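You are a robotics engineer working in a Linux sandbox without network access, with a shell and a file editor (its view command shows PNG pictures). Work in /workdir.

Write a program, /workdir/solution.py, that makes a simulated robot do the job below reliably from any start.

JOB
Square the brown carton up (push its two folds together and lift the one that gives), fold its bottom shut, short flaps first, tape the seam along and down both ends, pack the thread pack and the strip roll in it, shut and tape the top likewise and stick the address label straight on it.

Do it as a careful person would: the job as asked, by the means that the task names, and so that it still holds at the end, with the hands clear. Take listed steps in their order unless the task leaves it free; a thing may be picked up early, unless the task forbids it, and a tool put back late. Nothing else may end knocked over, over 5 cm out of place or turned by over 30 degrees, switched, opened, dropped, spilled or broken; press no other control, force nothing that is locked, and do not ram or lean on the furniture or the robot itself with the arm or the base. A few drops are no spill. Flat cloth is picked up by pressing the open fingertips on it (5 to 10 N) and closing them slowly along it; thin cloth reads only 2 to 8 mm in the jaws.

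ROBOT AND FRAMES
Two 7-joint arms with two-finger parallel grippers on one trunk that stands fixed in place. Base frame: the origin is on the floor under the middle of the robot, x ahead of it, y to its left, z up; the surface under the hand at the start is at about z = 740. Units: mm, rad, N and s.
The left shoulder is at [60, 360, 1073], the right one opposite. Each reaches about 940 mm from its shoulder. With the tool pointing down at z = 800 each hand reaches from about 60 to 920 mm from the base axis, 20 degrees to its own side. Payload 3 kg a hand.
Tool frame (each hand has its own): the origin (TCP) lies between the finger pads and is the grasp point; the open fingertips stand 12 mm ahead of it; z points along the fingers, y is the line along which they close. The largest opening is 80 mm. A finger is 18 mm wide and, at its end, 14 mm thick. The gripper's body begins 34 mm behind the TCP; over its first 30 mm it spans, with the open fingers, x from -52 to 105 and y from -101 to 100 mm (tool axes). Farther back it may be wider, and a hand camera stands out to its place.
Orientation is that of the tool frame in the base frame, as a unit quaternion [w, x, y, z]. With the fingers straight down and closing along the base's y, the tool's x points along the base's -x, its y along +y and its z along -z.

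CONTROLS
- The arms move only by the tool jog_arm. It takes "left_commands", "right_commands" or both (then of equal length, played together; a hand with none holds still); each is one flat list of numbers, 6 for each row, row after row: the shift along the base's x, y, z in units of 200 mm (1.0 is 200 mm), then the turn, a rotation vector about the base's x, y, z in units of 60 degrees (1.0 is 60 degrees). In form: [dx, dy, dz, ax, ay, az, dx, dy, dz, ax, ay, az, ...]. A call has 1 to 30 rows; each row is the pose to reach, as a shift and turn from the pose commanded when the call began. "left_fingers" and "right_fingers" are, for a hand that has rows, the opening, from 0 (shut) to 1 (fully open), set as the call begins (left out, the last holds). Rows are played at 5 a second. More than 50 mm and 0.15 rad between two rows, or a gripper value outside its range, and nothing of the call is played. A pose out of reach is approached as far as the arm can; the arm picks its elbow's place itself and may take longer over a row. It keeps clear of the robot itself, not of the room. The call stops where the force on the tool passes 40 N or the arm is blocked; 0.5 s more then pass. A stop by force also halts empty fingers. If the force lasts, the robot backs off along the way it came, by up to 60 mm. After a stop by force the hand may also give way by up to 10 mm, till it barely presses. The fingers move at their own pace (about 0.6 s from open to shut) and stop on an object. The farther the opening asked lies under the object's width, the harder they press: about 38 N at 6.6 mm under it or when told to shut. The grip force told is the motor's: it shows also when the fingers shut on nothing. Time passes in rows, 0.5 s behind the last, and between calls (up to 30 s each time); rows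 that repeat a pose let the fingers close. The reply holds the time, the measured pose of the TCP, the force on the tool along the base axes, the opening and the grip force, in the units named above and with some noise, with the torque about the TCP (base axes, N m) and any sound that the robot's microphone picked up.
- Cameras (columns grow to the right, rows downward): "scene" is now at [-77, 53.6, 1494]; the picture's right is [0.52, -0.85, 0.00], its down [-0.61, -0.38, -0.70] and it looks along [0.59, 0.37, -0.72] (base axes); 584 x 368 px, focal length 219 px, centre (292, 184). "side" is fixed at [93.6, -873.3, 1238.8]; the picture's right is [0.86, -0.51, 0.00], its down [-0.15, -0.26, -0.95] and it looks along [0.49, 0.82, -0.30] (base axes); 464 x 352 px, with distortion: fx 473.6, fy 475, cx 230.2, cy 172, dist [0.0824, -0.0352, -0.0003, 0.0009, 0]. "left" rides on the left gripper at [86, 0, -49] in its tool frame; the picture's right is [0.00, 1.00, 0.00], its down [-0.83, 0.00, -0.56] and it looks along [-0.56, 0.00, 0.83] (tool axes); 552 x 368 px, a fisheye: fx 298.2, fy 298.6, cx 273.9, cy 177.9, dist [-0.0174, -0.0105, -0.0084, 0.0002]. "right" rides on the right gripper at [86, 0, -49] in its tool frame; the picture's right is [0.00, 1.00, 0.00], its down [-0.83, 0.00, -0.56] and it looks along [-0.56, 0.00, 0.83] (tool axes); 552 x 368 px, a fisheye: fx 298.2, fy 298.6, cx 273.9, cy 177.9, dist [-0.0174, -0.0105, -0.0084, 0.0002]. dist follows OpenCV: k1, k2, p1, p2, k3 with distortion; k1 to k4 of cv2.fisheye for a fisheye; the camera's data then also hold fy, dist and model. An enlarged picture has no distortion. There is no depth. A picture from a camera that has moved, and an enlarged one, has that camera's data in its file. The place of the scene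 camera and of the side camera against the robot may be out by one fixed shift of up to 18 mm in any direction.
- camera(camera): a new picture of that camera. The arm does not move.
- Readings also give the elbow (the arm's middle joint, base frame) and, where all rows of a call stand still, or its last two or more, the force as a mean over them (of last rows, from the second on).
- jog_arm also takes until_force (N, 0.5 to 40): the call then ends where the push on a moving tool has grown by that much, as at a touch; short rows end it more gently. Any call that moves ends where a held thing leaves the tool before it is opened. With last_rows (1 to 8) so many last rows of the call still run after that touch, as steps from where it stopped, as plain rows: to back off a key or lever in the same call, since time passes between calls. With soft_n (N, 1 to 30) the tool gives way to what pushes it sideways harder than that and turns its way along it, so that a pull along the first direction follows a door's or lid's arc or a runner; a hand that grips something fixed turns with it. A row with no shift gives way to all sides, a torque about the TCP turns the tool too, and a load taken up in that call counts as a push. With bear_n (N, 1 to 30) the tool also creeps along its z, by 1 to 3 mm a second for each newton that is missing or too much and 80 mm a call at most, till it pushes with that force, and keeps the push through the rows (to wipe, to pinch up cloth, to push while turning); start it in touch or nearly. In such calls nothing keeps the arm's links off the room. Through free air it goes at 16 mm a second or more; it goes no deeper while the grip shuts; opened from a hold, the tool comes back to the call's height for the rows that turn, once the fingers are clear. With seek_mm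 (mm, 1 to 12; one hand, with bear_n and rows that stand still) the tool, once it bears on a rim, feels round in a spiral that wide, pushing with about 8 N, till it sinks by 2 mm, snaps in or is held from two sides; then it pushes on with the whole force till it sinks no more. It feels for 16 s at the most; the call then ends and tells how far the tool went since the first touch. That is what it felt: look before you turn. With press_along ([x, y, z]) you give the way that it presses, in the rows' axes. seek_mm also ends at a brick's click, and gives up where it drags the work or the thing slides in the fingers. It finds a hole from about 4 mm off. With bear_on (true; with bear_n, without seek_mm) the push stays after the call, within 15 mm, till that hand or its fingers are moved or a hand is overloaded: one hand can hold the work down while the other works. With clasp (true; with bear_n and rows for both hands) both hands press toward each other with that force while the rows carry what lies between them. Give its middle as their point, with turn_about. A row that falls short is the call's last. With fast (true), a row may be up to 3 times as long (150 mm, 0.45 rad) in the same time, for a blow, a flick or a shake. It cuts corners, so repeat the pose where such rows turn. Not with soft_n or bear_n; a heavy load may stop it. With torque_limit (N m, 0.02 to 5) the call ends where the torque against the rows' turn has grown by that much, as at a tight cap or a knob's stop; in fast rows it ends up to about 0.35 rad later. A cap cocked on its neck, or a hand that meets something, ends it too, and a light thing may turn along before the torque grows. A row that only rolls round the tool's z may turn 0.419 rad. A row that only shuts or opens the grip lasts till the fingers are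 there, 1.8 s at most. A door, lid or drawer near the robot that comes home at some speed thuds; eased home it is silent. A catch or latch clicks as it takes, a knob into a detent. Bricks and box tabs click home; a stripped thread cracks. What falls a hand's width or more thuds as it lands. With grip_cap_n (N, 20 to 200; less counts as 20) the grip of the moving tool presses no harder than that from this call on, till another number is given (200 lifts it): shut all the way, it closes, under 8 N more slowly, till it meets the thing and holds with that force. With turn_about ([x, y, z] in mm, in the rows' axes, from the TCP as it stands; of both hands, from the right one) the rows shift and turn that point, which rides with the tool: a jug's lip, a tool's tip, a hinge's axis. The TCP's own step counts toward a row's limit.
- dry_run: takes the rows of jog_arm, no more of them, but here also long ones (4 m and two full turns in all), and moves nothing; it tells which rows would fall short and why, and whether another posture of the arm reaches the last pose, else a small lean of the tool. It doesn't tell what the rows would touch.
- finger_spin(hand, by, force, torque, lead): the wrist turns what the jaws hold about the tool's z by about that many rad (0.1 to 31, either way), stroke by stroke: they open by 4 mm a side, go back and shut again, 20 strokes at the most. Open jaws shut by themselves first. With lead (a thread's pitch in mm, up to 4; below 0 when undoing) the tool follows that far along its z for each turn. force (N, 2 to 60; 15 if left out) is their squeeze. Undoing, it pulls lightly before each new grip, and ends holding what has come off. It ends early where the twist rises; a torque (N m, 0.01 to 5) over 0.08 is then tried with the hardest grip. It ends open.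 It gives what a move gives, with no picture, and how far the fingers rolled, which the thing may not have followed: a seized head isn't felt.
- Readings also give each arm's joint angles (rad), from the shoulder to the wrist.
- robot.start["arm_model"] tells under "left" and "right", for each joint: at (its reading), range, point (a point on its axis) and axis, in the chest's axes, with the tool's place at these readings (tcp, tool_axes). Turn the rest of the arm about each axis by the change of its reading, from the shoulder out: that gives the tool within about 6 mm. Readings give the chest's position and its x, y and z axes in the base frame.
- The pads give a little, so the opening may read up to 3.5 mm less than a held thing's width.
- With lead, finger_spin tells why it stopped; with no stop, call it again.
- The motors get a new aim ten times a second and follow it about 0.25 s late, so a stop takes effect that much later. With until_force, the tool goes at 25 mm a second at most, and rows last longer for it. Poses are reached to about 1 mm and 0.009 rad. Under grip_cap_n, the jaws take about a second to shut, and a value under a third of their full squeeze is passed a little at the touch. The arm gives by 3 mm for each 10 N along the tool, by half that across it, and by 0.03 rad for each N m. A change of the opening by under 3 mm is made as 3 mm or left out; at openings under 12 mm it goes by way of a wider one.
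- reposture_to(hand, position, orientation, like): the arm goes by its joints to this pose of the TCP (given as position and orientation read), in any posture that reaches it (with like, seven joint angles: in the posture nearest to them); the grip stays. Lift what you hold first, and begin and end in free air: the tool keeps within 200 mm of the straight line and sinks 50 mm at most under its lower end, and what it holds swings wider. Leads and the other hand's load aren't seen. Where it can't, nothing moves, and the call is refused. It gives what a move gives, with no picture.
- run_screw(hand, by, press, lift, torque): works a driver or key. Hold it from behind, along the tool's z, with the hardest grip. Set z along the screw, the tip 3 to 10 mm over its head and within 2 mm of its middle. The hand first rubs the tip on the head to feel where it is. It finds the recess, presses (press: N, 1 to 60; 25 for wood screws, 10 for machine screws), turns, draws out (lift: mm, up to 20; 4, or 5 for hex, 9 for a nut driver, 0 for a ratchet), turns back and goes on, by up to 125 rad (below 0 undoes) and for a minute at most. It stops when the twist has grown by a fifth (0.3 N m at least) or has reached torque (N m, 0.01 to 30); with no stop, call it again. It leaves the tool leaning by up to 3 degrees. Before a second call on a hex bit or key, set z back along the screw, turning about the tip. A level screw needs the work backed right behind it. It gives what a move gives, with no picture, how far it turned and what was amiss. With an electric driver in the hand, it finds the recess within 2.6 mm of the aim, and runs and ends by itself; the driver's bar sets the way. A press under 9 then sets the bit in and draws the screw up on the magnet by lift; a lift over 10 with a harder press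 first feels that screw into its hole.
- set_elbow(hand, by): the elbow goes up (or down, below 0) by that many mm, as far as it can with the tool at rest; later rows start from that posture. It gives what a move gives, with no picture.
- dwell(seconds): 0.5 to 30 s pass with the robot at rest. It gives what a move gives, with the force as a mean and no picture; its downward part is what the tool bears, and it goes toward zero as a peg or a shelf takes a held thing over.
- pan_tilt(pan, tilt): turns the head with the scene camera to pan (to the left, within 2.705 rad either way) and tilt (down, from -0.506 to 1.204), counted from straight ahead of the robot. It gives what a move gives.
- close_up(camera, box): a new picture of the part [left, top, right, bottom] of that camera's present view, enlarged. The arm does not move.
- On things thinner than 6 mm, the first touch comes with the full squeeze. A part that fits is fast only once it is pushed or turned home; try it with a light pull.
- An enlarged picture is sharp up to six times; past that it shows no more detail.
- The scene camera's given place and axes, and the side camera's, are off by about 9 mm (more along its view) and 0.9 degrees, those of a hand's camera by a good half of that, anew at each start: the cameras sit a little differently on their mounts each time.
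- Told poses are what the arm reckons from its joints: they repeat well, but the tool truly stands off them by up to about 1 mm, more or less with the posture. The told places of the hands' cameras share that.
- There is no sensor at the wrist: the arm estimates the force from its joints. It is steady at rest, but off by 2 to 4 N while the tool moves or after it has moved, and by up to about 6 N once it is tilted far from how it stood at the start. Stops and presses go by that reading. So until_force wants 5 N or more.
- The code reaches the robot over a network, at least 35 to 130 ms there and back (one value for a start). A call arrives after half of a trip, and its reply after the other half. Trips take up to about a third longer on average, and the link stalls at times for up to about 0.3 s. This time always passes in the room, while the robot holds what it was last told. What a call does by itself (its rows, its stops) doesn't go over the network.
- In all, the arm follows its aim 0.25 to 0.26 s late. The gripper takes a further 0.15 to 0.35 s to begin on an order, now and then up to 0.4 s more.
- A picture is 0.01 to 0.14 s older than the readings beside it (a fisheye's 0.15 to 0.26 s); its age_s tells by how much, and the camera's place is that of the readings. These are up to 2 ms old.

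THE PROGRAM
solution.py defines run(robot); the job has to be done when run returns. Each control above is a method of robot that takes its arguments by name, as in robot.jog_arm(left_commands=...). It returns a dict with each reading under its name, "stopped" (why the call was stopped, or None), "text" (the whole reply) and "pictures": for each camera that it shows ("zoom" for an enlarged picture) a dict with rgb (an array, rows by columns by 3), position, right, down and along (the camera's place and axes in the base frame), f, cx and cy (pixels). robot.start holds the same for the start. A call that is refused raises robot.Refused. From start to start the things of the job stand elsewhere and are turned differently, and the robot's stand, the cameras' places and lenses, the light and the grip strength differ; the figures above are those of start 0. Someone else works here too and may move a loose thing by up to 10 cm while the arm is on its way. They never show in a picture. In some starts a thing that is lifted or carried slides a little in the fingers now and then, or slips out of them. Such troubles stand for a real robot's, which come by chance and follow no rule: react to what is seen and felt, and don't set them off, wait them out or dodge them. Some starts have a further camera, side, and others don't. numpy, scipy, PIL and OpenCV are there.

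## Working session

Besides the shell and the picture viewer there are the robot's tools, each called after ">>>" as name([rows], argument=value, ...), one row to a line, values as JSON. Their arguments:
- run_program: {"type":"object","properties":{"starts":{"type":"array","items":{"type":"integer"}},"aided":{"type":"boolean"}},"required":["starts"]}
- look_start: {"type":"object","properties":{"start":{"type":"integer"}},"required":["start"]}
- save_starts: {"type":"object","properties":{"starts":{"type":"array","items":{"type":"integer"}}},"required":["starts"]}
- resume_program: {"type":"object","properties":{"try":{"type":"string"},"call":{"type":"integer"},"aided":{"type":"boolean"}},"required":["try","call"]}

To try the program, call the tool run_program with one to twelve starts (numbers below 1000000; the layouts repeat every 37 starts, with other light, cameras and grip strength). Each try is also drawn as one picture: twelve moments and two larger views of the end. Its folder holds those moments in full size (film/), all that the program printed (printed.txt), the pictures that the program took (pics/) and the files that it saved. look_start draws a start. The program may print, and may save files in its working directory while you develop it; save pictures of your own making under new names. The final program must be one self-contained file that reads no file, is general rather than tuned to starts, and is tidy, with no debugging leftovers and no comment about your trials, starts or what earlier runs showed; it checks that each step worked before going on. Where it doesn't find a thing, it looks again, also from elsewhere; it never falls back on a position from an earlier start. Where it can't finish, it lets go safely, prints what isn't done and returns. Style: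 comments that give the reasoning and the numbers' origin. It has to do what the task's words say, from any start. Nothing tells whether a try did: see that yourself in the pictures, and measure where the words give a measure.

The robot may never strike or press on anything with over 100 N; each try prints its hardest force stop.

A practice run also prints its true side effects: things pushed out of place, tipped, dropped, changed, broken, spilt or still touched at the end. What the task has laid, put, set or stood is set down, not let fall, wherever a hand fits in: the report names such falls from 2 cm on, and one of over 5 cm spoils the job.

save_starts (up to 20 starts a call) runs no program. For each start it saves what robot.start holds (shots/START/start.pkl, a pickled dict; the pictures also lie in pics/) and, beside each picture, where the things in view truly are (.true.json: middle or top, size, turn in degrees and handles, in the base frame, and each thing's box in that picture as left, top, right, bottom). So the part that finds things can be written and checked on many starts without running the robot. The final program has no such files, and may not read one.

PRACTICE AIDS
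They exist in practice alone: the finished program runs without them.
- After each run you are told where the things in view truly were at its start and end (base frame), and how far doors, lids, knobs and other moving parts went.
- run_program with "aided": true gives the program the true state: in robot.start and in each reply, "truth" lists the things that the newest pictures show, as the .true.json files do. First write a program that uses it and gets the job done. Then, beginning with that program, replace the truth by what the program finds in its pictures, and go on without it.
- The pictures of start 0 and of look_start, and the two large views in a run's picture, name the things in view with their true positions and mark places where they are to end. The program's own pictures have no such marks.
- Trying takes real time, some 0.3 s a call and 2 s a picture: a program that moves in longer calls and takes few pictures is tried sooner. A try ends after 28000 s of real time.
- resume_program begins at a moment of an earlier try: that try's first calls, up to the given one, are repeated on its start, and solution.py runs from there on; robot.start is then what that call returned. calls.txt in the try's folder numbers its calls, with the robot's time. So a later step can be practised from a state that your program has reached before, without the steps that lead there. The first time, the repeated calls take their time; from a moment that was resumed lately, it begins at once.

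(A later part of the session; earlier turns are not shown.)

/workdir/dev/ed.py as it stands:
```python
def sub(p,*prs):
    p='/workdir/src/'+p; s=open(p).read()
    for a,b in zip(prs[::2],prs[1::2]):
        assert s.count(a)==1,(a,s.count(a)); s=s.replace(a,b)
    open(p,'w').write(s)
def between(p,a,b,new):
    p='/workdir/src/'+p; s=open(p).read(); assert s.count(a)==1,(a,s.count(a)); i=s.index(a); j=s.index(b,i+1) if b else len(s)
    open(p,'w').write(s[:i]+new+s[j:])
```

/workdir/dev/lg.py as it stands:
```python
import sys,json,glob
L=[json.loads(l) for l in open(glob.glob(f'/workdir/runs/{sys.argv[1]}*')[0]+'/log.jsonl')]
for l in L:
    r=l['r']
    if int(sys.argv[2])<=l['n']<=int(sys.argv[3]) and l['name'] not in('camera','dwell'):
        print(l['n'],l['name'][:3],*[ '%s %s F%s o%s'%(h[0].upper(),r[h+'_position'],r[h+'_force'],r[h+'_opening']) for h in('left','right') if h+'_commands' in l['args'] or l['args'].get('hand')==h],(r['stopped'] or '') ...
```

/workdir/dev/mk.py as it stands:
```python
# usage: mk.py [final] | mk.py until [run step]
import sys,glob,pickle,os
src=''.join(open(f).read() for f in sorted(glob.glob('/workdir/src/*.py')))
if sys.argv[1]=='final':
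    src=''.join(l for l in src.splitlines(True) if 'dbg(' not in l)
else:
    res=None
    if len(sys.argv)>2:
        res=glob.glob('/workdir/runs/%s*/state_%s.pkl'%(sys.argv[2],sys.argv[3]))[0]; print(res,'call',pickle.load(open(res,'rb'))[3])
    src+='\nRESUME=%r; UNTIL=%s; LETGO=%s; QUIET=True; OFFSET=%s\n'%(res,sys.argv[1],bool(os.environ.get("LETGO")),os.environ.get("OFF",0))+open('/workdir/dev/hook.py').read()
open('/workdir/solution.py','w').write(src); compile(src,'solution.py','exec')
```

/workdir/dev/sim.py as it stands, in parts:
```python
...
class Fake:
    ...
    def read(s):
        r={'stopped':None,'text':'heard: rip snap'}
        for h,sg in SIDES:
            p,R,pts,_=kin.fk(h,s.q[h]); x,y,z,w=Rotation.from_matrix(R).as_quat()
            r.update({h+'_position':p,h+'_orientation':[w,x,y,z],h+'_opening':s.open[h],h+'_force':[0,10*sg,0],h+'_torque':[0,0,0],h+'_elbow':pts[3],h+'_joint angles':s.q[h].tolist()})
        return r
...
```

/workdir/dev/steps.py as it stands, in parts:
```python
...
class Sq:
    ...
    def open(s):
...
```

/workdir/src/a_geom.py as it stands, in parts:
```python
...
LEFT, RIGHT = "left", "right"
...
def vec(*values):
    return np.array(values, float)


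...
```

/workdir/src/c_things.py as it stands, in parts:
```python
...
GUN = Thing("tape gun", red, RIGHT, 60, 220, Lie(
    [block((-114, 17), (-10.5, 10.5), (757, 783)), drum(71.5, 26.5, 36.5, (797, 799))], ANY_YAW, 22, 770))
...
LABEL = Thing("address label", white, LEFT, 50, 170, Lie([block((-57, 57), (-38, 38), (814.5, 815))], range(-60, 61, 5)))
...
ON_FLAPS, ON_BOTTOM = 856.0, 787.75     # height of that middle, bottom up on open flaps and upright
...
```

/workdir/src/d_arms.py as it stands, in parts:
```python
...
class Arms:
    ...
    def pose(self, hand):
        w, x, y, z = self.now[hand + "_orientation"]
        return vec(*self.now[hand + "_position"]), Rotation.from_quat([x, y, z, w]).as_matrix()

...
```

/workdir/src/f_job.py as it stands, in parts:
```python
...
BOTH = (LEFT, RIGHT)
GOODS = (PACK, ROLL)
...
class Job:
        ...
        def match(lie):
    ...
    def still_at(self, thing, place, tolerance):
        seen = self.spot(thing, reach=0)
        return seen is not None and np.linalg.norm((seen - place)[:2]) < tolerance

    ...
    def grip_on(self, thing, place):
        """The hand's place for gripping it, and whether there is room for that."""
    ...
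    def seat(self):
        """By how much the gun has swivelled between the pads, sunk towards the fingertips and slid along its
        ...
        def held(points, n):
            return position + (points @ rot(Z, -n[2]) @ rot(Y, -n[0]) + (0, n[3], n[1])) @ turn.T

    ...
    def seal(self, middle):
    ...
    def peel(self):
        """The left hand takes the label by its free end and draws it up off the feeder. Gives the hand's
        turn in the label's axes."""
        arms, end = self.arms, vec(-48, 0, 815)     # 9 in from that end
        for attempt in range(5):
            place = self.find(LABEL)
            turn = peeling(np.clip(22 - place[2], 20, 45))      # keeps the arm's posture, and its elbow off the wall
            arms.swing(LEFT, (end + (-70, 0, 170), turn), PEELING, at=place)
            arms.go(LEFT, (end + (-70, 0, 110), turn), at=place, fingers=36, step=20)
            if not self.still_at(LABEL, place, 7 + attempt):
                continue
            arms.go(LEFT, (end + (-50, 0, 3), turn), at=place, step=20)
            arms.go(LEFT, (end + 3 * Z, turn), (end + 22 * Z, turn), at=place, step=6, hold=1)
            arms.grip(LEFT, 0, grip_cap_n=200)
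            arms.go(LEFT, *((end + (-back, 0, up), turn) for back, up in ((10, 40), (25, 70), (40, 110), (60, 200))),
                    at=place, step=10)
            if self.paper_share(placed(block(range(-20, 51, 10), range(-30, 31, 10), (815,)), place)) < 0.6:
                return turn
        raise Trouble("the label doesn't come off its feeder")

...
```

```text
                                                                                                                                                                                                                                                                                                                                                                                                                                                                                                                                                                                                                                                                                                                                                                                                                                                                                                                                                                                                                                                                                                                                                                                                                                                                                                                                                                                                                                                                                                                                                                                                                                                                                                                                                                                                                                                                                                                                                                                                                                                                                                         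                                                                                                                                                                                                                                                                                                                                                                                                                                                                          END @ 615 ey 361

start 4016: the program ran to its end; ended at 1235 s after 674 calls; force stops 0; side effects: none; picture: runs/130_start4016/film.png
truly, at the start (base frame, mm): brown carton middle [456.0, 69.0, 742.0], turned -171.0 degrees; thread pack middle [565.0, 357.0, 765.0], turned 48.0 degrees; brown carton inside top [450.0, 108.0, 813.0], turned -171.0 degrees; strip roll middle [445.0, 277.0, 765.0], turned 7.0 degrees; address label middle [735.0, 292.0, 815.0], turned -100.0 degrees; brown carton left top flap middle [498.0, -3.0, 748.0], turned to 0.0 degrees (shut 90.0, open 0.0); brown carton left wall middle [486.0, 73.0, 748.0], turned to 2.0 degrees (shut 90.0, open 0.0); brown carton front top flap middle [469.0, -12.0, 742.0], turned to 0.0 degrees (shut 90.0, open 0.0); brown carton left bottom flap middle [473.0, 150.0, 748.0], turned to 0.0 degrees (shut 90.0, open 0.0); brown carton front bottom flap middle [443.0, 149.0, 742.0], turned to 0.0 degrees (shut 90.0, open 0.0); carton leaflet middle [879.0, -84.0, 873.0], turned -89.0 degrees; red tape gun middle [573.0, -272.0, 769.0], turned 26.0 degrees; brown carton back top flap middle [331.0, -34.0, 751.0], turned to 0.0 degrees (shut 90.0, open 0.0); brown carton back wall middle [318.0, 46.0, 751.0], turned to 178.0 degrees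 (shut 90.0, open 0.0); label feeder middle [760.0, 288.0, 777.0], turned -100.0 degrees; brown carton right top flap middle [301.0, -35.0, 744.0], turned to -0.0 degrees (shut 90.0, open 0.0)
truly, at the end (base frame, mm): brown carton middle [451.0, 135.0, 787.0], turned 0.0 degrees; thread pack middle [491.0, 74.0, 772.0], turned 0.0 degrees; brown carton inside top [451.0, 63.0, 748.0], turned 0.0 degrees; strip roll middle [408.0, 53.0, 772.0], turned -138.0 degrees; address label middle [435.0, 94.0, 835.0], turned -90.0 degrees; brown carton front top flap middle [451.0, 99.0, 833.0], turned to 90.2 degrees (shut 90.0, open 0.0); red tape gun middle [573.0, -271.0, 769.0], turned 25.0 degrees; brown carton left top flap middle [385.0, 63.0, 829.0], turned to 89.9 degrees (shut 90.0, open 0.0); brown carton right top flap middle [517.0, 63.0, 829.0], turned to 89.9 degrees (shut 90.0, open 0.0); brown carton back top flap middle [452.0, 27.0, 833.0], turned to 90.2 degrees (shut 90.0, open 0.0); brown carton left wall middle [349.0, 63.0, 787.0], turned to 89.3 degrees (shut 90.0, open 0.0); brown carton right wall middle [553.0, 63.0, 787.0], turned to 89.3 degrees (shut 90.0, open 0.0); brown carton left bottom flap middle [385.0, 63.0, 745.0], turned to 89.7 degrees (shut 90.0, open 0.0); orange border strip middle [562.0, -610.0, 751.0], turned -91.0 degrees
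truly, parts that move: brown carton left top flap turns from 90 (shut) to 0 (open) degrees: 0 at the start, 0 to 108.7 on the way, 89.9 at the end; brown carton left wall turns from 90 (shut) to 0 (open) degrees: 2 at the start, 2 to 134.1 on the way, 89.3 at the end; brown carton front top flap turns from 90 (shut) to 0 (open) degrees: 0 at the start, -98.2 to 90.3 on the way, 90.2 at the end; brown carton left bottom flap turns from 90 (shut) to 0 (open) degrees: 0 at the start, 0 to 169.4 on the way, 89.7 at the end; brown carton front bottom flap turns from 90 (shut) to 0 (open) degrees: 0 at the start, 0 to 90.5 on the way, 90 at the end; brown carton back top flap turns from 90 (shut) to 0 (open) degrees: 0 at the start, -97.8 to 90.3 on the way, 90.2 at the end; brown carton back wall turns from 90 (shut) to 0 (open) degrees: 178 at the start, 45.9 to 178 on the way, 90.7 at the end; brown carton right top flap turns from 90 (shut) to 0 (open) degrees: -0 at the start, -0.1 to 114.1 on the way, 89.9 at the end
                                                                                                                                                                                                                                                                                                                                                                                                                                                                                                                                                                                                                                                                                                                                                                                                                                                                                                                                                                                                                                                                                                                                                                                                                                                                                                                                                                                                                      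                                                                                                                                                                                                                                                                                                                                                                                                                                                                                                                                                                                                                                                                                                                                                                                                                                                                                                                                                                                                                                                                                                                                                             END @ 674 ey 360
```

```bash
cd /workdir && python3 dev/mk.py final; for d in runs/130_*; do echo "== $d"; grep -E "SLIP|FAILED|REFUSED|ELBOW|label \[|out of reach|DRAW|ROOM|slid ([5-9]|[0-9][0-9])|stopped" $d/printed.txt | cut -c1-170; done
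```

```text
== runs/130_start3997
  #5 survey address label [929. 246.   0.] 0.6537869 
  #51 spot address label [891.6 237.3   2.8] lie0 tiltNone share 0.71 
  #55 spot address label [891.2 237.2   2.7] lie0 tiltNone share 0.74 
  #102 set_elbow left hand out of reach, approached as far as the arm can: row 1
  #104 set_elbow left hand out of reach, approached as far as the arm can: row 1
  #108 set_elbow left hand out of reach, approached as far as the arm can: row 1
  #110 set_elbow left hand out of reach, approached as far as the arm can: row 1
  #584 spot address label [889.1 236.9   3. ] lie0 tiltNone share 0.88 
  #588 spot address label [890.9 239.3   2.5] lie0 tiltNone share 0.93 
  #638 label [2.4 2.3 0.2] 1.0 
== runs/130_start3999
  #5 survey address label [923. 300. -25.] 0.8456382 
  #47 spot address label [919.1 322.9 -22. ] lie0 tiltNone share 0.88 
  #65 set_elbow left hand out of reach, approached as far as the arm can: row 1
  #67 set_elbow left hand out of reach, approached as far as the arm can: row 1
  #69 set_elbow left hand out of reach, approached as far as the arm can: row 1
  #73 set_elbow left hand out of reach, approached as far as the arm can: row 1
  #547 spot address label [918.6 323.4 -21.8] lie0 tiltNone share 0.95 
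  #551 spot address label [928.2 322.9 -22.3] lie0 tiltNone share 0.59 
  #556 spot address label [918.8 323.3 -21.8] lie0 tiltNone share 0.96 
  #560 spot address label [928.6 322.4 -22.1] lie0 tiltNone share 0.58 
  #565 spot address label [918.8 323.6 -21.9] lie0 tiltNone share 0.96 
  #569 spot address label [928.4 322.5 -22.1] lie0 tiltNone share 0.57 
  #574 spot address label [918.7 323.5 -21.8] lie0 tiltNone share 0.96 
  #578 spot address label [928.6 322.5 -22.3] lie0 tiltNone share 0.59 
  #628 label [3.4 2.3 0. ] 0.9904761904761905 
== runs/130_start4002
  #5 survey address label [827. 441. -10.] 0.8524978 
  #47 spot address label [808.5 402.4 -13.3] lie0 tiltNone share 0.94 
  #51 spot address label [808.4 402.6 -13.5] lie0 tiltNone share 0.96 
  #77 set_elbow left hand out of reach, approached as far as the arm can: row 1
  #79 set_elbow left hand out of reach, approached as far as the arm can: row 1
  #81 set_elbow left hand out of reach, approached as far as the arm can: row 1
  #83 set_elbow left hand out of reach, approached as far as the arm can: row 1
  #532 spot address label [807.6 402.8 -13.4] lie0 tiltNone share 0.96 
  #536 spot address label [810.6 401.4 -13.2] lie0 tiltNone share 0.99 
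  #537 ELBOW [308.0, 408.9, 1280.0] [712.3, 425.1, 817.0]
  #538 ELBOW [320.1, 404.9, 1265.9] [761.3, 413.6, 836.8]
  #539 ELBOW [318.9, 405.0, 1266.2] [762.0, 413.2, 838.9]
  #586 label [5.  0.4 0.1] 1.0 
== runs/130_start4003
  #5 survey address label [857. 252. -10.] 0.7464295 
  #47 spot address label [881.1 261.4  -8.7] lie0 tiltNone share 0.92 
  #509 reposture_to heard: thud | stopped (right hand): the held thing left the tool; the commanded pose is now the measured one
  #511 SLIP right [ 642.2 -227.2 1088.5] [-0.  1. -0.] after 18.4 s
  #657 spot address label [880.8 261.9  -8.3] lie0 tiltNone share 0.70 
  #661 spot address label [882.  262.2  -9.2] lie0 tiltNone share 0.68 
  REFUSED after #677 reposture_to left [400.0, 360.0, 1080.0] it found no way there; nothing moved
  #711 label [ 1.8  1.  -0.6] 1.0 
== runs/130_start4005
  #5 survey address label [854. 327. -15.] 0.8258294 
  #47 spot address label [844.1 319.6 -17.5] lie0 tiltNone share 0.64 
  #65 set_elbow left hand out of reach, approached as far as the arm can: row 1
  #521 spot address label [846.6 318.8 -17.4] lie0 tiltNone share 0.68 
  #525 spot address label [848.  320.3 -17.5] lie0 tiltNone share 0.97 
  #575 label [ 1.7  0.3 -0.5] 0.9902912621359223 
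== runs/130_start4008
  #5 survey address label [863. 336. -20.] 0.8252529 
  #47 spot address label [897.6 324.7 -21.7] lie0 tiltNone share 0.90 
  #51 spot address label [897.1 324.8 -21.7] lie0 tiltNone share 0.83 
  #69 set_elbow left hand out of reach, approached as far as the arm can: row 1
  #71 set_elbow left hand out of reach, approached as far as the arm can: row 1
  #73 set_elbow left hand out of reach, approached as far as the arm can: row 1
  #75 set_elbow left hand out of reach, approached as far as the arm can: row 1
  #567 spot address label [896.6 324.6 -22. ] lie0 tiltNone share 0.89 
  #571 spot address label [902.1 323.8 -22.1] lie0 tiltNone share 0.84 
  #621 label [ 2.5  1.1 -0.4] 1.0 
== runs/130_start4010
  #5 survey address label [812. 267.  25.] 0.7717719 
  #47 spot address label [788.5 267.6  26.5] lie0 tiltNone share 0.77 
  #94 set_elbow left hand out of reach, approached as far as the arm can: row 1
  #96 set_elbow left hand out of reach, approached as far as the arm can: row 1
  #99 set_elbow left hand out of reach, approached as far as the arm can: row 1
  #591 spot address label [789.5 268.   26.4] lie0 tiltNone share 0.67 
  #595 spot address label [791.  270.7  26.6] lie0 tiltNone share 0.63 
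  #645 label [ 3.2  2.  -0. ] 1.0 
== runs/130_start4013
  #5 survey address label [800. 255.  15.] 0.8259138 
  #47 spot address label [777.9 249.9  14.6] lie0 tiltNone share 0.66 
  #559 spot address label [777.9 249.8  14.5] lie0 tiltNone share 0.67 
  #563 spot address label [775.6 251.   14.3] lie0 tiltNone share 0.91 
  #613 label [-0.8  0.8 -0.1] 1.0 
== runs/130_start4016
  #5 survey address label [713. 279. -10.] 0.81436586 
  #47 spot address label [734.5 291.4  -9.5] lie0 tiltNone share 0.96 
  #109 set_elbow left hand out of reach, approached as far as the arm can: row 1
  #618 spot address label [733.7 291.6  -9.6] lie0 tiltNone share 0.94 
  #622 spot address label [736.1 291.9 -10. ] lie0 tiltNone share 0.80 
  #672 label [ 2.9  1.9 -0.2] 1.0 
== runs/130_start4025
  #5 survey address label [782. 357.   0.] 0.8358863 
  #55 spot address label [759.1 372.6  -0.3] lie0 tiltNone share 0.85 
  #102 set_elbow left hand out of reach, approached as far as the arm can: row 1
  #104 set_elbow left hand out of reach, approached as far as the arm can: row 1
  #106 set_elbow left hand out of reach, approached as far as the arm can: row 1
  #108 set_elbow left hand out of reach, approached as far as the arm can: row 1
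  #598 spot address label [758.2 373.3  -0.1] lie0 tiltNone share 0.85 
  #602 spot address label [762.5 372.9  -0.9] lie0 tiltNone share 0.76 
  #652 label [ 6.5  2.2 -0.4] 0.9900990099009901 
== runs/130_start4027
  #5 survey address label [860. 363.  30.] 0.87902 
  #47 spot address label [839.2 355.   30. ] lie0 tiltNone share 0.72 
  #94 set_elbow left hand out of reach, approached as far as the arm can: row 1
  #96 set_elbow left hand out of reach, approached as far as the arm can: row 1
  #98 set_elbow left hand out of reach, approached as far as the arm can: row 1
  #566 spot address label [837.7 354.6  30.2] lie0 tiltNone share 0.94 
  #570 spot address label [838.  355.8  30. ] lie0 tiltNone share 0.89 
  #620 label [ 1.   1.2 -0.2] 1.0 
== runs/130_start4031
  #5 survey address label [782. 273.   0.] 0.5639304 
  #51 spot address label [759.7 257.1   0.4] lie0 tiltNone share 0.66 
  #80 jog_arm heard: thud | stopped in row 7 (left hand): the held thing left the tool; the commanded pose is now the measured one
  #82 SLIP left [612.1 276.1 818. ] [ 0. -0. -1.] after 9.8 s
  #100 set_elbow left hand out of reach, approached as far as the arm can: row 1
  #313 jog_arm stopped in row 13 (right hand): the held thing left the tool; the commanded pose is now the measured one
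  #315 SLIP right [ 767.1 -383.9  798.5] [-0.1  0.  -1. ] after 125.5 s
  #333 jog_arm stopped in row 4 (right hand): the force on the tool passed its limit at 40 N (the readings are from after the stop); the commanded pose is now the measure
  #364 jog_arm stopped in row 16 (right hand): the held thing left the tool; the commanded pose is now the measured one
  #366 SLIP right [ 455.8 -320.1  896.3] [-0.6  0.1 -0.8] after 6.4 s
  #642 spot address label [760.6 257.    0.6] lie0 tiltNone share 0.70 
  #646 spot address label [762.7 254.6   0.2] lie0 tiltNone share 0.86 
  #696 label [-0.2  1.9  0. ] 1.0 
```

```bash
cd /workdir && grep -n "def still_at" -A14 src/f_job.py; grep -v '^ *$' runs/130_start4031/printed.txt | awk '/STEP 5/{f=1} /STEP 6/{f=0} f' | grep -v " roll \| tape \[" | cut -c1-200; python3 dev/lg.py 130_start4031 308 340 | cut -c1-170; python3 - <<'E'
import cv2,glob,numpy as np
ims=[]
for d in sorted(glob.glob('/workdir/runs/130_*')):
    im=cv2.imread(sorted(glob.glob(d+'/pics/*_left.png'))[-1])[20:330,70:490]; im=cv2.resize(np.clip(im*1.25,0,255).astype('uint8'),(320,236))
    cv2.putText(im,d[-4:],(3,14),0,0.5,(0,255,255)); ims.append(im)
cv2.imwrite('/workdir/dev/m.png',np.vstack([np.hstack(ims[i:i+4]) for i in (0,4,8)]))
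E
```

```text
137:    def still_at(self, thing, place, tolerance):
138-        seen = self.spot(thing, reach=0)
139-        return seen is not None and np.linalg.norm((seen - place)[:2]) < tolerance
140-
141-    def overview(self):
142-        """Looks over the table from high up. Gives its bare cells, and where its front edge and the wall are."""
143-        self.lift_clear([LEFT])
144-        self.arms.hover(LEFT, vec(380, 250, 1230))
145-        view = self.view(LEFT)
146-        red, blue, light, seen = view.from_above(
147-            np.dstack([view.red, view.blue, view.light, view.usable]), CELLS, TABLE).transpose(2, 0, 1)
148-        xs, ys, seen = CELLS[:, 0, 0], CELLS[0, :, 1], seen > 0.99
149-        # Shadows on the table are down to -0.45 in light and -0.12 in blue; the floor is darker still.
150-        bare = seen & (np.abs(red) < 0.12) & (np.abs(blue) < 0.19) & (light > -0.65) & (light < 0.33)
151-        floor = (seen & (light < -0.7))[:, np.abs(ys - 100) < 150].mean(1) > 0.6
STEP 5 tape the bottom @ 246 t=457 ey 373
  #252 spot tape gun [ 780.9 -384.2    1.3] lie0 tiltNone share 0.99 
  #256 spot tape gun [ 781.1 -383.7    1.3] lie0 tiltNone share 0.95 
  #264 seat [-0.1  0.7  0.   1.1] 0.96 slid 1 
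  #268 hold [-2.9  1.4 20.7] 
  #271 seat [-0.4 -0.3  0.   1.2] 1.00 slid 0 
  #296 hold [-5.1  1.  17.5] 
  #303 jog_arm heard: snap
  #313 jog_arm stopped in row 13 (right hand): the held thing left the tool; the commanded pose is now the measured one
  #315 SLIP right [ 767.1 -383.9  798.5] [-0.1  0.  -1. ] after 125.5 s
  #323 measured [452.7  57.1  -0.1  90.   90.   62.4  59.5] 0.86 found [ 2.1  2.2 -0.1] 
  #328 spot fallen tape gun [ 754.1 -387.9   -5. ] lie0 tiltNone share 0.86 
  #333 jog_arm stopped in row 4 (right hand): the force on the tool passed its limit at 40 N (the readings are from after the stop); the commanded pose is now the measured one
  #339 spot fallen tape gun [ 753.1 -388.9   -5. ] lie0 tiltNone share 0.86 
  #353 spot fallen tape gun [ 427.1 -319.5   -5. ] lie0 tiltNone share 0.86 
  #357 spot tape gun [ 426.1 -317.2   -5.2] lie0 tiltNone share 0.97 
  #361 spot tape gun [ 425.6 -317.1   -5.2] lie0 tiltNone share 0.96 
  #364 jog_arm stopped in row 16 (right hand): the held thing left the tool; the commanded pose is now the measured one
  #366 SLIP right [ 455.8 -320.1  896.3] [-0.6  0.1 -0.8] after 6.4 s
  #375 measured [452.8  57.1  -0.1  90.   90.   63.3  59.5] 0.86 found [ 1.9  2.  -0. ] 
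  #380 spot fallen tape gun [ 406.8 -342.1  -15. ] lie0 tiltNone share 0.86 
  #384 spot fallen tape gun [ 408.8 -343.1  -15. ] lie0 tiltNone share 0.86 
  #388 spot tape gun [ 407.8 -341.8  -15.2] lie0 tiltNone share 0.98 
  #392 spot tape gun [ 408.  -341.3  -15.1] lie0 tiltNone share 0.94 
  #412 measured [452.5  57.   -0.1] 0.87 found [-0.7 -0.9  0. ] 
308 rep L [400.3, 359.9, 1079.6] F[0.2, -1.4, 0.3] o70.0 
309 jog R [657.2, -189.8, 1119.8] F[-7.5, 5.9, -1.4] o22.0 
310 jog R [500.5, -273.1, 897.4] F[-6.2, 1.5, -3.5] o22.0 
311 jog R [523.8, -383.2, 896.9] F[-3.0, 1.6, -4.6] o22.0 
312 jog R [673.6, -383.7, 870.2] F[-2.5, 2.2, -4.7] o22.0 
313 jog R [767.2, -383.9, 798.4] F[-3.7, 0.3, 0.7] o0.0 stopped in row 13 (right hand): the held thing left the tool
314 jog R [767.1, -383.9, 798.5] F[-3.1, 0.2, -0.3] o0.0 
316 jog L [400.2, 359.6, 1101.7] F[0.1, -1.5, 0.6] o70.0 R [767.2, -383.4, 1102.2] F[-1.5, 1.9, -0.3] o0.0 
317 rep L [452.8, 211.0, 1201.1] F[-0.3, 0.0, -0.1] o70.0 
318 rep R [452.5, -97.0, 1201.8] F[-3.4, 0.3, -1.0] o0.0 
319 jog L [452.9, 171.2, 1201.4] F[0.6, -0.3, 0.1] o80.1 R [453.3, -57.0, 1201.3] F[-2.4, 1.9, -0.6] o79.8 
324 rep L [399.8, 359.3, 1079.7] F[-0.3, -0.8, 0.1] o80.1 
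325 rep R [767.8, -508.2, 1109.8] F[-2.3, 0.8, 0.4] o79.8 
326 jog R [767.8, -507.7, 1109.8] F[-0.6, 0.5, -0.5] o79.8 
329 rep R [823.0, -369.0, 1020.2] F[-2.0, 0.0, -0.2] o79.8 
330 jog R [829.6, -369.3, 930.2] F[-1.5, 1.0, 0.1] o0.0 
331 jog R [828.8, -368.9, 861.8] F[-2.7, 0.4, -0.7] o0.0 
332 jog R [829.3, -369.7, 810.6] F[-2.9, -0.5, 1.9] o0.0 stopped in row 15 (right hand): the force on the tool change
333 jog R [829.2, -369.5, 810.7] F[-1.8, 0.4, -0.6] o0.0 stopped in row 4 (right hand): the force on the tool passed 
334 rep L [400.1, 359.6, 1079.7] F[-0.8, -0.7, -0.3] o80.1 
335 jog R [829.0, -369.5, 974.5] F[-2.5, 1.2, -1.7] o0.0 
336 rep R [754.4, -511.7, 1109.7] F[-0.5, 0.1, -1.4] o0.0 
337 jog R [754.4, -511.7, 1109.7] F[-0.5, 0.2, -1.5] o80.1 
340 rep R [823.3, -370.4, 1020.0] F[-2.9, 1.6, -1.2] o80.1 
```

View /workdir/dev/m.png

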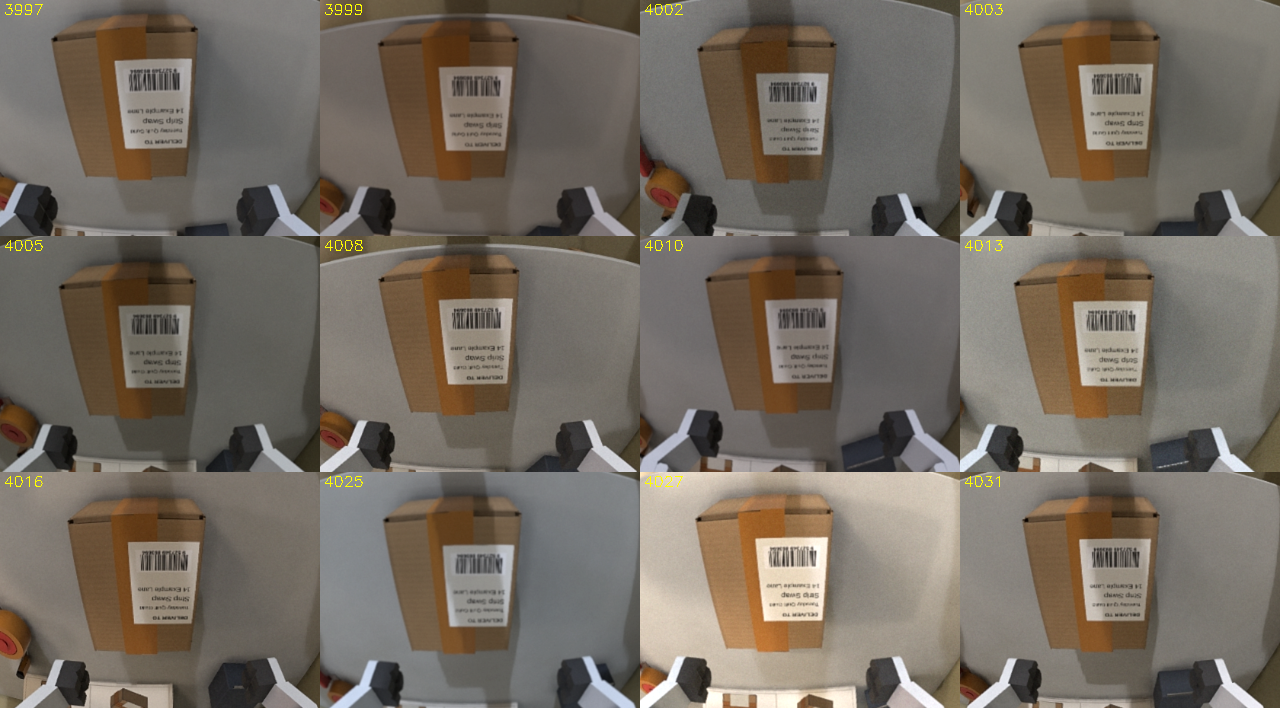

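```bash
cd /workdir && grep -n "^TRIES\|^PLAY" src/*.py; python3 - <<'E'
import re,glob,numpy as np,collections
D=collections.defaultdict(list)
for d in glob.glob('/workdir/runs/118_*')+glob.glob('/workdir/runs/120_*')+glob.glob('/workdir/runs/130_*'):
    last=None
    for l in open(d+'/printed.txt'):
        m=re.match(r'\s+#(\d+) spot (.*?) \[(.*?)\]',l)
        if not m: continue
        cur=(int(m[1]),m[2],np.array(m[3].split(),float))
        if last and cur[1]==last[1] and cur[0]-last[0]==4: D[cur[1]].append(round(float(np.linalg.norm((cur[2]-last[2])[:2])),1))
        last=cur
for k,v in D.items(): print(k,len(v),sorted(v)[-12:])
E
for d in runs/130_*; do grep -E "roll \((110|104|98|92|75)," $d/printed.txt | sed -E 's/.*roll \(([0-9]+),[^[]*\[ *([-0-9.]+) +[-0-9.]+ +([-0-9.]+) *\].*/\1:\2,\3/' | tr '\n' ' '; echo; done; grep -h "tape \[" runs/130_*/printed.txt | awk 'NF<18' | sed -E 's/.*\[//; s/\].*//' | awk '{m=0; for(i=1;i<=NF;i++) if($i<6) m++; printf "%d ", m}'
```

```text
src/f_job.py:8:TRIES = 10      # for each step in which a thing may slip out or be moved
src/f_job.py:9:PLAY = 18       # the jaws open this much wider than the thing
tape gun 95 [1.4, 1.5, 1.5, 1.5, 1.6, 1.6, 1.6, 1.8, 2.0, 2.2, 2.7, 2.8]
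thread pack 65 [1.6, 1.8, 1.8, 1.8, 1.9, 2.0, 2.1, 2.1, 2.2, 2.9, 3.2, 3.4]
strip roll 71 [1.6, 1.7, 1.7, 1.7, 1.8, 1.8, 1.9, 1.9, 1.9, 2.0, 2.0, 2.0]
address label 44 [4.0, 4.3, 5.6, 6.0, 6.2, 6.3, 7.0, 8.9, 9.6, 9.7, 9.8, 10.0]
fallen tape gun 16 [1.4, 2.2, 2.2, 2.2, 2.2, 2.2, 2.8, 2.8, 4.1, 4.5, 4.5, 5.1]
carton 1 [1.6]
110:-0.9,0.3 104:0.1,-0.2 98:-0.5,0.1 92:0.2,-0.2 75:1.6,2. 110:-0.2,0.6 104:-0.5,0.2 98:-0.,0.9 92:-1.2,0.4 75:1.1,2. 
110:-0.8,0.2 104:-0.3,0.2 98:-0.7,0.1 92:-0.1,-0.5 75:1.5,2.4 110:-1.,0.6 104:-0.9,0.3 98:-1.5,0.7 92:0.1,0.5 75:0.6,2.6 
110:0.,0.2 104:-0.5,0.7 98:-0.1,0.5 92:-0.5,0.5 75:0.,2.6 110:-0.9,1. 104:-0.9,0.9 98:-1.,0.8 92:-0.1,0.3 75:0.1,2.6 
110:-0.4,1. 104:-0.7,0.6 98:-0.2,0. 92:-0.7,0.7 75:1.5,2.3 110:0.4,-0.2 104:-0.3,0.6 98:-0.8,0.6 92:-0.3,0.3 75:2.3,1.6 
110:-0.7,0.3 104:-0.4,0.5 98:-1.4,0.7 92:-0.8,-0. 75:-1.2,2.6 110:-0.8,0.7 104:-0.6,0.8 98:-0.6,0.5 92:-0.2,-0. 75:1.7,2.2 
110:-0.6,0.3 104:-1.1,0.5 98:-0.7,0.3 92:-1.1,0.3 75:1.9,2. 110:0.7,-0.1 104:0.,0.5 98:0.9,-0.3 92:0.2,0.3 75:2.8,1.7 
110:-0.9,0.4 104:-0.9,-0.3 98:-0.8,0.8 92:-0.5,-0.1 75:-5.,4.5 110:-0.9,0.5 104:-0.7,0.5 98:-0.7,0.3 92:-0.6,0.7 75:-1.6,2.9 
110:-0.5,1. 104:0.1,0.1 98:0.2,-0.3 92:-0.2,0.2 75:0.4,3.8 110:0.3,0.1 104:-0.5,0.5 98:-0.6,0.2 92:-0.4,0.2 75:1.3,3.2 
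110:-1.,0.4 104:0.1,-0.3 98:-0.4,0.1 92:-0.6,0.5 75:1.3,2.2 110:-0.8,0.4 104:0.2,0.4 98:0.2,-0.1 92:-0.4,0.2 75:1.1,1.7 
110:-0.6,0.8 104:-0.6,-0.5 98:-0.3,-0.3 92:-0.6,0.7 75:1.1,2.4 110:-0.,0.1 104:0.1,0.4 98:-0.,0.1 92:0.2,-0.3 75:1.8,2.1 
110:0.1,0.3 104:-0.7,-0.2 98:-0.8,0.3 92:-0.,0. 75:0.5,2.9 110:0.1,0.3 104:-1.1,0.9 98:-0.3,0.4 92:-0.1,0.1 75:2.3,2. 
110:-0.6,-0. 104:-1.3,0.7 98:-1.2,0.4 92:-0.4,-0.5 75:2.,1.3 110:-0.5,0.2 104:-1.2,-0. 98:-1.,0.2 92:-0.8,-0.3 75:1.7,0.5 
0 0 0 0 0 0 0 0 0 0 0 0 0 0 0 0 0 0 0 0 0 0 0 0 0 0 0 0 0 0 0 0 0 0 0 0 0 0 0 0 0 0 0 0 0 0 0 0 
```

```bash
cd /workdir && sed -n 1,136p src/f_job.py
```

```text
# ---------------------------------------------------------------- the job

BOTH = (LEFT, RIGHT)
GOODS = (PACK, ROLL)
WRIST = {LEFT: (-185, 95), RIGHT: (-110, 200)}      # the yaws that each hand can take, fingers down
LEFT_YAWS = range(-180, 91, 15)
TRIES = 10      # for each step in which a thing may slip out or be moved
PLAY = 18       # the jaws open this much wider than the thing
GUN_READY = gun_pose(vec(100, -250, 980), -25)      # upright beside the work place
FINGER_ROOM = block((-24, 24), (-55, 55), (0,))
BY_LEAFLET = (CELLS[..., 0] > 690) & (CELLS[..., 1] > -310)     # the leaflet stands somewhere behind the work place
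CARTON_PLAN = block((-HALF_LONG, HALF_LONG), (-HALF_WIDE, HALF_WIDE), (0,))
FLAPS_PLAN = block((-108, 108), (-135, 135), (0,))      # with the long flaps spread
IN_THE_OPEN = vec(500, -300)        # with its roll here, the hand gets at a fallen gun from any side


class Job:
    def __init__(self, robot):
        self.arms = Arms(robot)
        self.cameras = {name: Camera() for name in ("scene", *BOTH)}
        self.where = {}         # thing: where it was last seen
        self.lie = {thing: thing.lies[0] for thing in THINGS}
        self.fallen = {FALLEN_GUN}      # things that have slipped out, and so may lie otherwise
        self.held = {}          # hand: thing
        self.bench = None       # the work place
        self.carton = None      # the opened carton's place
        self.middle = None      # the height of its middle while it is taped
        self.wall = None        # y of the wall on the left
        self.packed = None      # where in the carton the last packed thing lies
        self.home = {}          # thing: its place, and the hand's position and yaw, to put it back

    def steps(self):
        return [("draw the flat carton to the work place", self.lay_out),
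                ("square the carton up", self.square_up),
                ("stand it bottom up", self.stand_up),
                ("fold the bottom's short flaps", self.fold_bottom_ends),
                ("fold the bottom's long flaps", self.fold_bottom_sides),
                ("tape the bottom", lambda: self.seal(ON_FLAPS)),
                ("turn the carton upright", self.turn_over),
                ("spread the top's long flaps", self.spread),
                ("pack the thread pack", lambda: self.pack(PACK)),
                ("pack the strip roll", lambda: self.pack(ROLL)),
                ("fold the top shut", self.fold_top),
                ("tape the top", lambda: self.seal(ON_BOTTOM)),
                ("stick the label on", self.label)]

    # ------------------------------------------------------------ finding things

    def view(self, name):
        self.arms.call("dwell", seconds=0.5)        # a picture may be 0.26 s old
        picture = self.arms.call("camera", camera=name)["pictures"][name]
        return View(picture, self.cameras[name], self.arms.opening(name) if name in BOTH else None)

    def lift_clear(self, hands):
        """Up to where a swing passes over all that is on the table."""
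        self.arms.rise(hands, 860 if self.carton is None else 975)

    def rest(self, hands=BOTH):
        """Out of the other hand's way, and of the head's view of the table."""
        self.lift_clear(hands)
        right = -360 if self.carton is None else min(-360, self.carton[1] - 370)       # the carton may stand aside
        for hand in hands:
            self.arms.hover(hand, vec(400, 360 if hand == LEFT else right, 1080))

    def lies(self, thing):
        return thing.lies if thing in self.fallen else thing.lies[:1]

    def outline_of(self, thing):
        return footprint(self.lie[thing].solids, [self.where[thing]])

    def survey(self, things, again=False):
        """Rough places from the head, whose mount may put them 60 mm out; asked again, from the hands too."""
        self.arms.call("pan_tilt", pan=0.1 * again, tilt=0.85)
        self.rest()
        views = [self.view("scene")]
        if again:
            self.arms.move(pair((vec(560, 280, 1180), down())))
            views += [self.view(hand) for hand in BOTH]
        for thing in things:
            middle, reach = ((660, 190), (340, 340)) if thing.hand == LEFT else ((620, -280), (380, 230))
            if again and thing is FALLEN_GUN:       # it may lie anywhere about the carton
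                middle, reach = (600, -80), (400, 430)
            place, mark = max((search(v, thing.colour, lie.solids, vec(*middle), vec(*reach), lie.yaws, lie.plate)
                               for v in views for lie in self.lies(thing)), key=lambda found: found[1])
            if mark > 0.3:
                self.where[thing] = place
            dbg(self, "survey", thing.name, place, mark)

    def spot(self, thing, reach):
        """The thing's place in a new picture of its hand, near where it was last seen, or None."""
        view = self.view(thing.hand)

        def match(lie):
            place = self.where[thing]
            yaws = np.add(lie.yaws, place[2] * (thing is GUN))      # its reds alone don't tell head from tail
            for span in (reach, 20) if reach else ():
                place, mark = search(view, thing.colour, lie.solids, place, span, yaws, lie.plate)
                if mark < 0.25:
                    return -1, None, lie
            if lie.plate is None:
                place, mark = fit([view], thing.colour, rigid(lie.solids), place, (20, 20, 10), (10, 6, 4, 4))
            return mark, place, lie

        share, place, lie = max(map(match, self.lies(thing) if reach else [self.lie[thing]]), key=lambda found: found[0])
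        if share < (0.4 if view.camera.mount.any() else 0):        # till the mount is known, no outline fits well
            return None
        self.lie[thing] = lie
        if thing is FLAT:
            # The slots between the upper layer's flaps, 30 left of the middle, tell which way round it lies.
            slots = [block(np.r_[-105:-55:5, 60:110:5], (y - 6, y - 3, y, y + 3, y + 6), (750,)) for y in (30, -30)]
            light = [sample(view.light, view.pixels(placed(s, place))[None]).reshape(-1, 5) for s in slots]
            depth = [np.mean(rows.max(1) - rows.min(1)) for rows in light]
            place[2] = wrap(place[2] + 180 * (depth[1] > depth[0]) + 45) - 45
        self.where[thing] = place
        return place

    def find(self, thing):
        """Looks at the thing from above till it is seen where it was expected. The gun is looked at from its
        tail; fallen, it may have bounced far, and is looked for from the right, where the carton hides least."""
        for attempt in range(8):
            if thing not in self.where:
                self.survey([thing], again=attempt > 1)
                continue
            guess = self.where[thing]
            yaw = {GUN: guess[2], FALLEN_GUN: 90}.get(thing, 0)
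            self.lift_clear([thing.hand])
            self.arms.hover(thing.hand, placed(vec(-thing.back, 0, thing.look_height), (*guess[:2], yaw)), yaw)
            self.arms.grip(thing.hand, 80)
            place = self.spot(thing, 200 if thing is FALLEN_GUN else 130)
            if place is None:
                del self.where[thing]
            elif np.linalg.norm((place - guess)[:2]) < 35:
                return place
        raise Trouble(f"the {thing.name} isn't to be seen")
```

```bash
cd /workdir && python3 - <<'E'
exec(open('dev/ed.py').read())
sub('f_job.py','self.still_at(LABEL, place, 7 + attempt):','self.still_at(LABEL, place, 7 + 3 * attempt):      # seen aslant, it may be 10 out')
E
cat > /tmp/body.py <<'E'
def exp(job, arms):
    job.carton = job.bench.copy()
    place = job.where[GUN]; (x, y, yaw), _ = job.grip_on(GUN, place); job.home[GUN] = place, vec(x, y, 770), yaw
    if arms.now["clock"] < 900:
        job.middle = ON_FLAPS; job.carton = vec(451.9, 59.6, -0.7)
        job.fallen.add(GUN); job.where[GUN] = vec(583, -267, 225)
        return job.seal(ON_FLAPS)
    arms.aim = {h: arms.pose(h) for h in BOTH}; DEV['n'] = 492
    for g in GOODS: job.where.pop(g, None)
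    job.held[RIGHT] = GUN
    rest, fetch = job.rest, job.fetch_gun
    def first():
        print("SEAT", job.seat()); job.rest, job.fetch_gun = rest, fetch
    job.rest = lambda *a: None; job.fetch_gun = first
    job.seal(ON_BOTTOM)
E
python3 dev/multi.py 5 127_start3013:351 < /tmp/body.py
```

```text
(no output)
```

>>> resume_program(try="126_start3013", call=492)

```text
start 3013: the program ran to its end; ended at 1157 s after 119 calls; force stops 0; side effects: none; picture: runs/131_start3013/film.png
truly, at the start (base frame, mm): thread pack middle [524.0, 247.0, 765.0], turned 58.0 degrees; brown carton inside top [663.0, 112.0, 813.0], turned -126.0 degrees; strip roll middle [687.0, 449.0, 765.0], turned -175.0 degrees; address label middle [794.0, 378.0, 815.0], turned -86.0 degrees; brown carton right wall middle [594.0, -48.0, 744.0], turned to 2.0 degrees (shut 90.0, open 0.0); brown carton back wall middle [612.0, -24.0, 751.0], turned to 178.0 degrees (shut 90.0, open 0.0); brown carton right bottom flap middle [532.0, -2.0, 744.0], turned to -0.0 degrees (shut 90.0, open 0.0); brown carton back bottom flap middle [547.0, 24.0, 751.0], turned to 0.0 degrees (shut 90.0, open 0.0); brown carton back top flap middle [678.0, -72.0, 751.0], turned to 0.0 degrees (shut 90.0, open 0.0); red tape gun middle [661.0, -310.0, 769.0], turned 11.0 degrees; brown carton front bottom flap middle [629.0, 137.0, 742.0], turned to 0.0 degrees (shut 90.0, open 0.0); brown carton front top flap middle [760.0, 41.0, 742.0], turned to 0.0 degrees (shut 90.0, open 0.0); brown carton left wall middle [713.0, 113.0, 748.0], turned to 2.0 degrees (shut 90.0, open 0.0); brown carton left bottom flap middle [650.0, 159.0, 748.0], turned to 0.0 degrees (shut 90.0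, open 0.0); brown carton left top flap middle [775.0, 68.0, 748.0], turned to 0.0 degrees (shut 90.0, open 0.0); carton leaflet middle [958.0, -10.0, 873.0], turned -92.0 degrees
truly, at the end (base frame, mm): brown carton middle [446.0, 132.0, 787.0], turned 0.0 degrees; thread pack middle [488.0, 71.0, 772.0], turned 0.0 degrees; brown carton inside top [446.0, 60.0, 748.0], turned 0.0 degrees; strip roll middle [403.0, 49.0, 772.0], turned 24.0 degrees; address label middle [794.0, 378.0, 815.0], turned -86.0 degrees; brown carton back top flap middle [448.0, 24.0, 833.0], turned to 90.3 degrees (shut 90.0, open 0.0); brown carton front top flap middle [446.0, 96.0, 833.0], turned to 90.3 degrees (shut 90.0, open 0.0); brown carton back wall middle [448.0, -12.0, 787.0], turned to 91.2 degrees (shut 90.0, open 0.0); brown carton right top flap middle [513.0, 59.0, 829.0], turned to 90.0 degrees (shut 90.0, open 0.0); brown carton left top flap middle [381.0, 61.0, 829.0], turned to 90.0 degrees (shut 90.0, open 0.0); brown carton right wall middle [549.0, 59.0, 787.0], turned to 88.8 degrees (shut 90.0, open 0.0); brown carton left wall middle [345.0, 61.0, 787.0], turned to 88.8 degrees (shut 90.0, open 0.0); brown carton back bottom flap middle [448.0, 24.0, 742.0], turned to 90.0 degrees (shut 90.0, open 0.0); brown carton front bottom flap middle [446.0, 96.0, 742.0], turned to 90.0 degrees (shut 90.0, open 0.0); brown carton left bottom flap middle [381.0, 61.0, 745.0], turned to 89.7 degrees (shut 90.0, open 0.0); red tape gun middle [665.0, -311.0, 769.0], turned 10.0 degrees
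truly, parts that move: brown carton right wall turns from 90 (shut) to 0 (open) degrees: 2 at the start, 2 to 134.1 on the way, 88.8 at the end; brown carton back wall turns from 90 (shut) to 0 (open) degrees: 178 at the start, 45.9 to 178 on the way, 91.2 at the end; brown carton right bottom flap turns from 90 (shut) to 0 (open) degrees: -0 at the start, -0 to 161.4 on the way, 89.7 at the end; brown carton back bottom flap turns from 90 (shut) to 0 (open) degrees: 0 at the start, -0.2 to 90.5 on the way, 90 at the end; brown carton back top flap turns from 90 (shut) to 0 (open) degrees: 0 at the start, -98.2 to 90.3 on the way, 90.3 at the end; brown carton front bottom flap turns from 90 (shut) to 0 (open) degrees: 0 at the start, 0 to 90.5 on the way, 90 at the end; brown carton front top flap turns from 90 (shut) to 0 (open) degrees: 0 at the start, -98.8 to 90.3 on the way, 90.3 at the end; brown carton left wall turns from 90 (shut) to 0 (open) degrees: 2 at the start, 2 to 134.1 on the way, 88.8 at the end
                                                                                                                                                                                                                                                                                                                                                                                                                                                                                                                                                                                                                                                                                                                                                                                                                                                                                                                                                                                                                                                                                                                                                                                                                                                                                                                                                                                                                        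                                                                                                                                                                                                                                                                                                                                                                                                                                                                                                                                                                                                                                                                                                                                                                                                                                                                                                                                                                                                                                                                                                                                                                        END
```

>>> resume_program(try="127_start3013", call=351)

```text
start 3013: the program ran to its end; ended at 972 s after 144 calls; force stops 0; side effects: none; picture: runs/132_start3013/film.png
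truly, at the start (base frame, mm): thread pack middle [524.0, 247.0, 765.0], turned 58.0 degrees; brown carton inside top [663.0, 112.0, 813.0], turned -126.0 degrees; strip roll middle [687.0, 449.0, 765.0], turned -175.0 degrees; address label middle [794.0, 378.0, 815.0], turned -86.0 degrees; brown carton right wall middle [594.0, -48.0, 744.0], turned to 2.0 degrees (shut 90.0, open 0.0); brown carton back wall middle [612.0, -24.0, 751.0], turned to 178.0 degrees (shut 90.0, open 0.0); brown carton right bottom flap middle [532.0, -2.0, 744.0], turned to -0.0 degrees (shut 90.0, open 0.0); brown carton back bottom flap middle [547.0, 24.0, 751.0], turned to 0.0 degrees (shut 90.0, open 0.0); brown carton back top flap middle [678.0, -72.0, 751.0], turned to 0.0 degrees (shut 90.0, open 0.0); red tape gun middle [661.0, -310.0, 769.0], turned 11.0 degrees; brown carton front bottom flap middle [629.0, 137.0, 742.0], turned to 0.0 degrees (shut 90.0, open 0.0); brown carton front top flap middle [760.0, 41.0, 742.0], turned to 0.0 degrees (shut 90.0, open 0.0); brown carton left wall middle [713.0, 113.0, 748.0], turned to 2.0 degrees (shut 90.0, open 0.0); brown carton left bottom flap middle [650.0, 159.0, 748.0], turned to 0.0 degrees (shut 90.0, open 0.0); brown carton left top flap middle [775.0, 68.0, 748.0], turned to 0.0 degrees (shut 90.0, open 0.0); carton leaflet middle [958.0, -10.0, 873.0], turned -92.0 degrees
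truly, at the end (base frame, mm): brown carton middle [454.0, 132.0, 856.0], turned 180.0 degrees; thread pack middle [636.0, 304.0, 765.0], turned 0.0 degrees; brown carton inside top [454.0, 60.0, 896.0], turned 180.0 degrees; strip roll middle [687.0, 449.0, 765.0], turned -175.0 degrees; address label middle [794.0, 378.0, 815.0], turned -86.0 degrees; brown carton front bottom flap middle [454.0, 96.0, 902.0], turned to 90.6 degrees (shut 90.0, open 0.0); brown carton back bottom flap middle [451.0, 24.0, 902.0], turned to 90.5 degrees (shut 90.0, open 0.0); brown carton back wall middle [451.0, -12.0, 856.0], turned to 91.0 degrees (shut 90.0, open 0.0); brown carton right bottom flap middle [386.0, 60.0, 896.0], turned to 94.0 degrees (shut 90.0, open 0.0); brown carton left bottom flap middle [519.0, 60.0, 895.0], turned to 95.1 degrees (shut 90.0, open 0.0); brown carton right wall middle [351.0, 60.0, 856.0], turned to 89.0 degrees (shut 90.0, open 0.0); brown carton left wall middle [554.0, 59.0, 856.0], turned to 89.0 degrees (shut 90.0, open 0.0); brown carton front top flap middle [454.0, 132.0, 775.0], turned to 0.2 degrees (shut 90.0, open 0.0); brown carton back top flap middle [451.0, -12.0, 775.0], turned to 0.6 degrees (shut 90.0, open 0.0); brown carton right top flap middle [351.0, 60.0, 779.0], turned to -0.0 degrees (shut 90.0, open 0.0); brown carton left top flap middle [555.0, 59.0, 779.0], turned to -0.3 degrees (shut 90.0, open 0.0)
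truly, parts that move: brown carton right wall turns from 90 (shut) to 0 (open) degrees: 2 at the start, 2 to 134.3 on the way, 89 at the end; brown carton back wall turns from 90 (shut) to 0 (open) degrees: 178 at the start, 45.7 to 178 on the way, 91 at the end; brown carton right bottom flap turns from 90 (shut) to 0 (open) degrees: -0 at the start, -0 to 162.3 on the way, 94 at the end; brown carton back bottom flap turns from 90 (shut) to 0 (open) degrees: 0 at the start, 0 to 90.6 on the way, 90.5 at the end; brown carton back top flap turns from 90 (shut) to 0 (open) degrees: 0 at the start, 0 to 2 on the way, 0.6 at the end; brown carton front bottom flap turns from 90 (shut) to 0 (open) degrees: 0 at the start, 0 to 90.6 on the way, 90.6 at the end; brown carton front top flap turns from 90 (shut) to 0 (open) degrees: 0 at the start, -1.2 to 0.5 on the way, 0.2 at the end; brown carton left wall turns from 90 (shut) to 0 (open) degrees: 2 at the start, 2 to 134.3 on the way, 89 at the end
                                                                                                                                                                                                                                                                                                                                                                                                                                                                                                                                                                                                                                                                                                                                                                                                                                                                                                                                                                                                                                                                                                                                                                                                                                                                                                                                                                                                                                          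                                                                                                                                                                                                                                                                                                                                                                                                                                                                                                                                                                                                                                                                                                                                                                                                                                                                                                                                                                                                                                                                                                                                                      END
```

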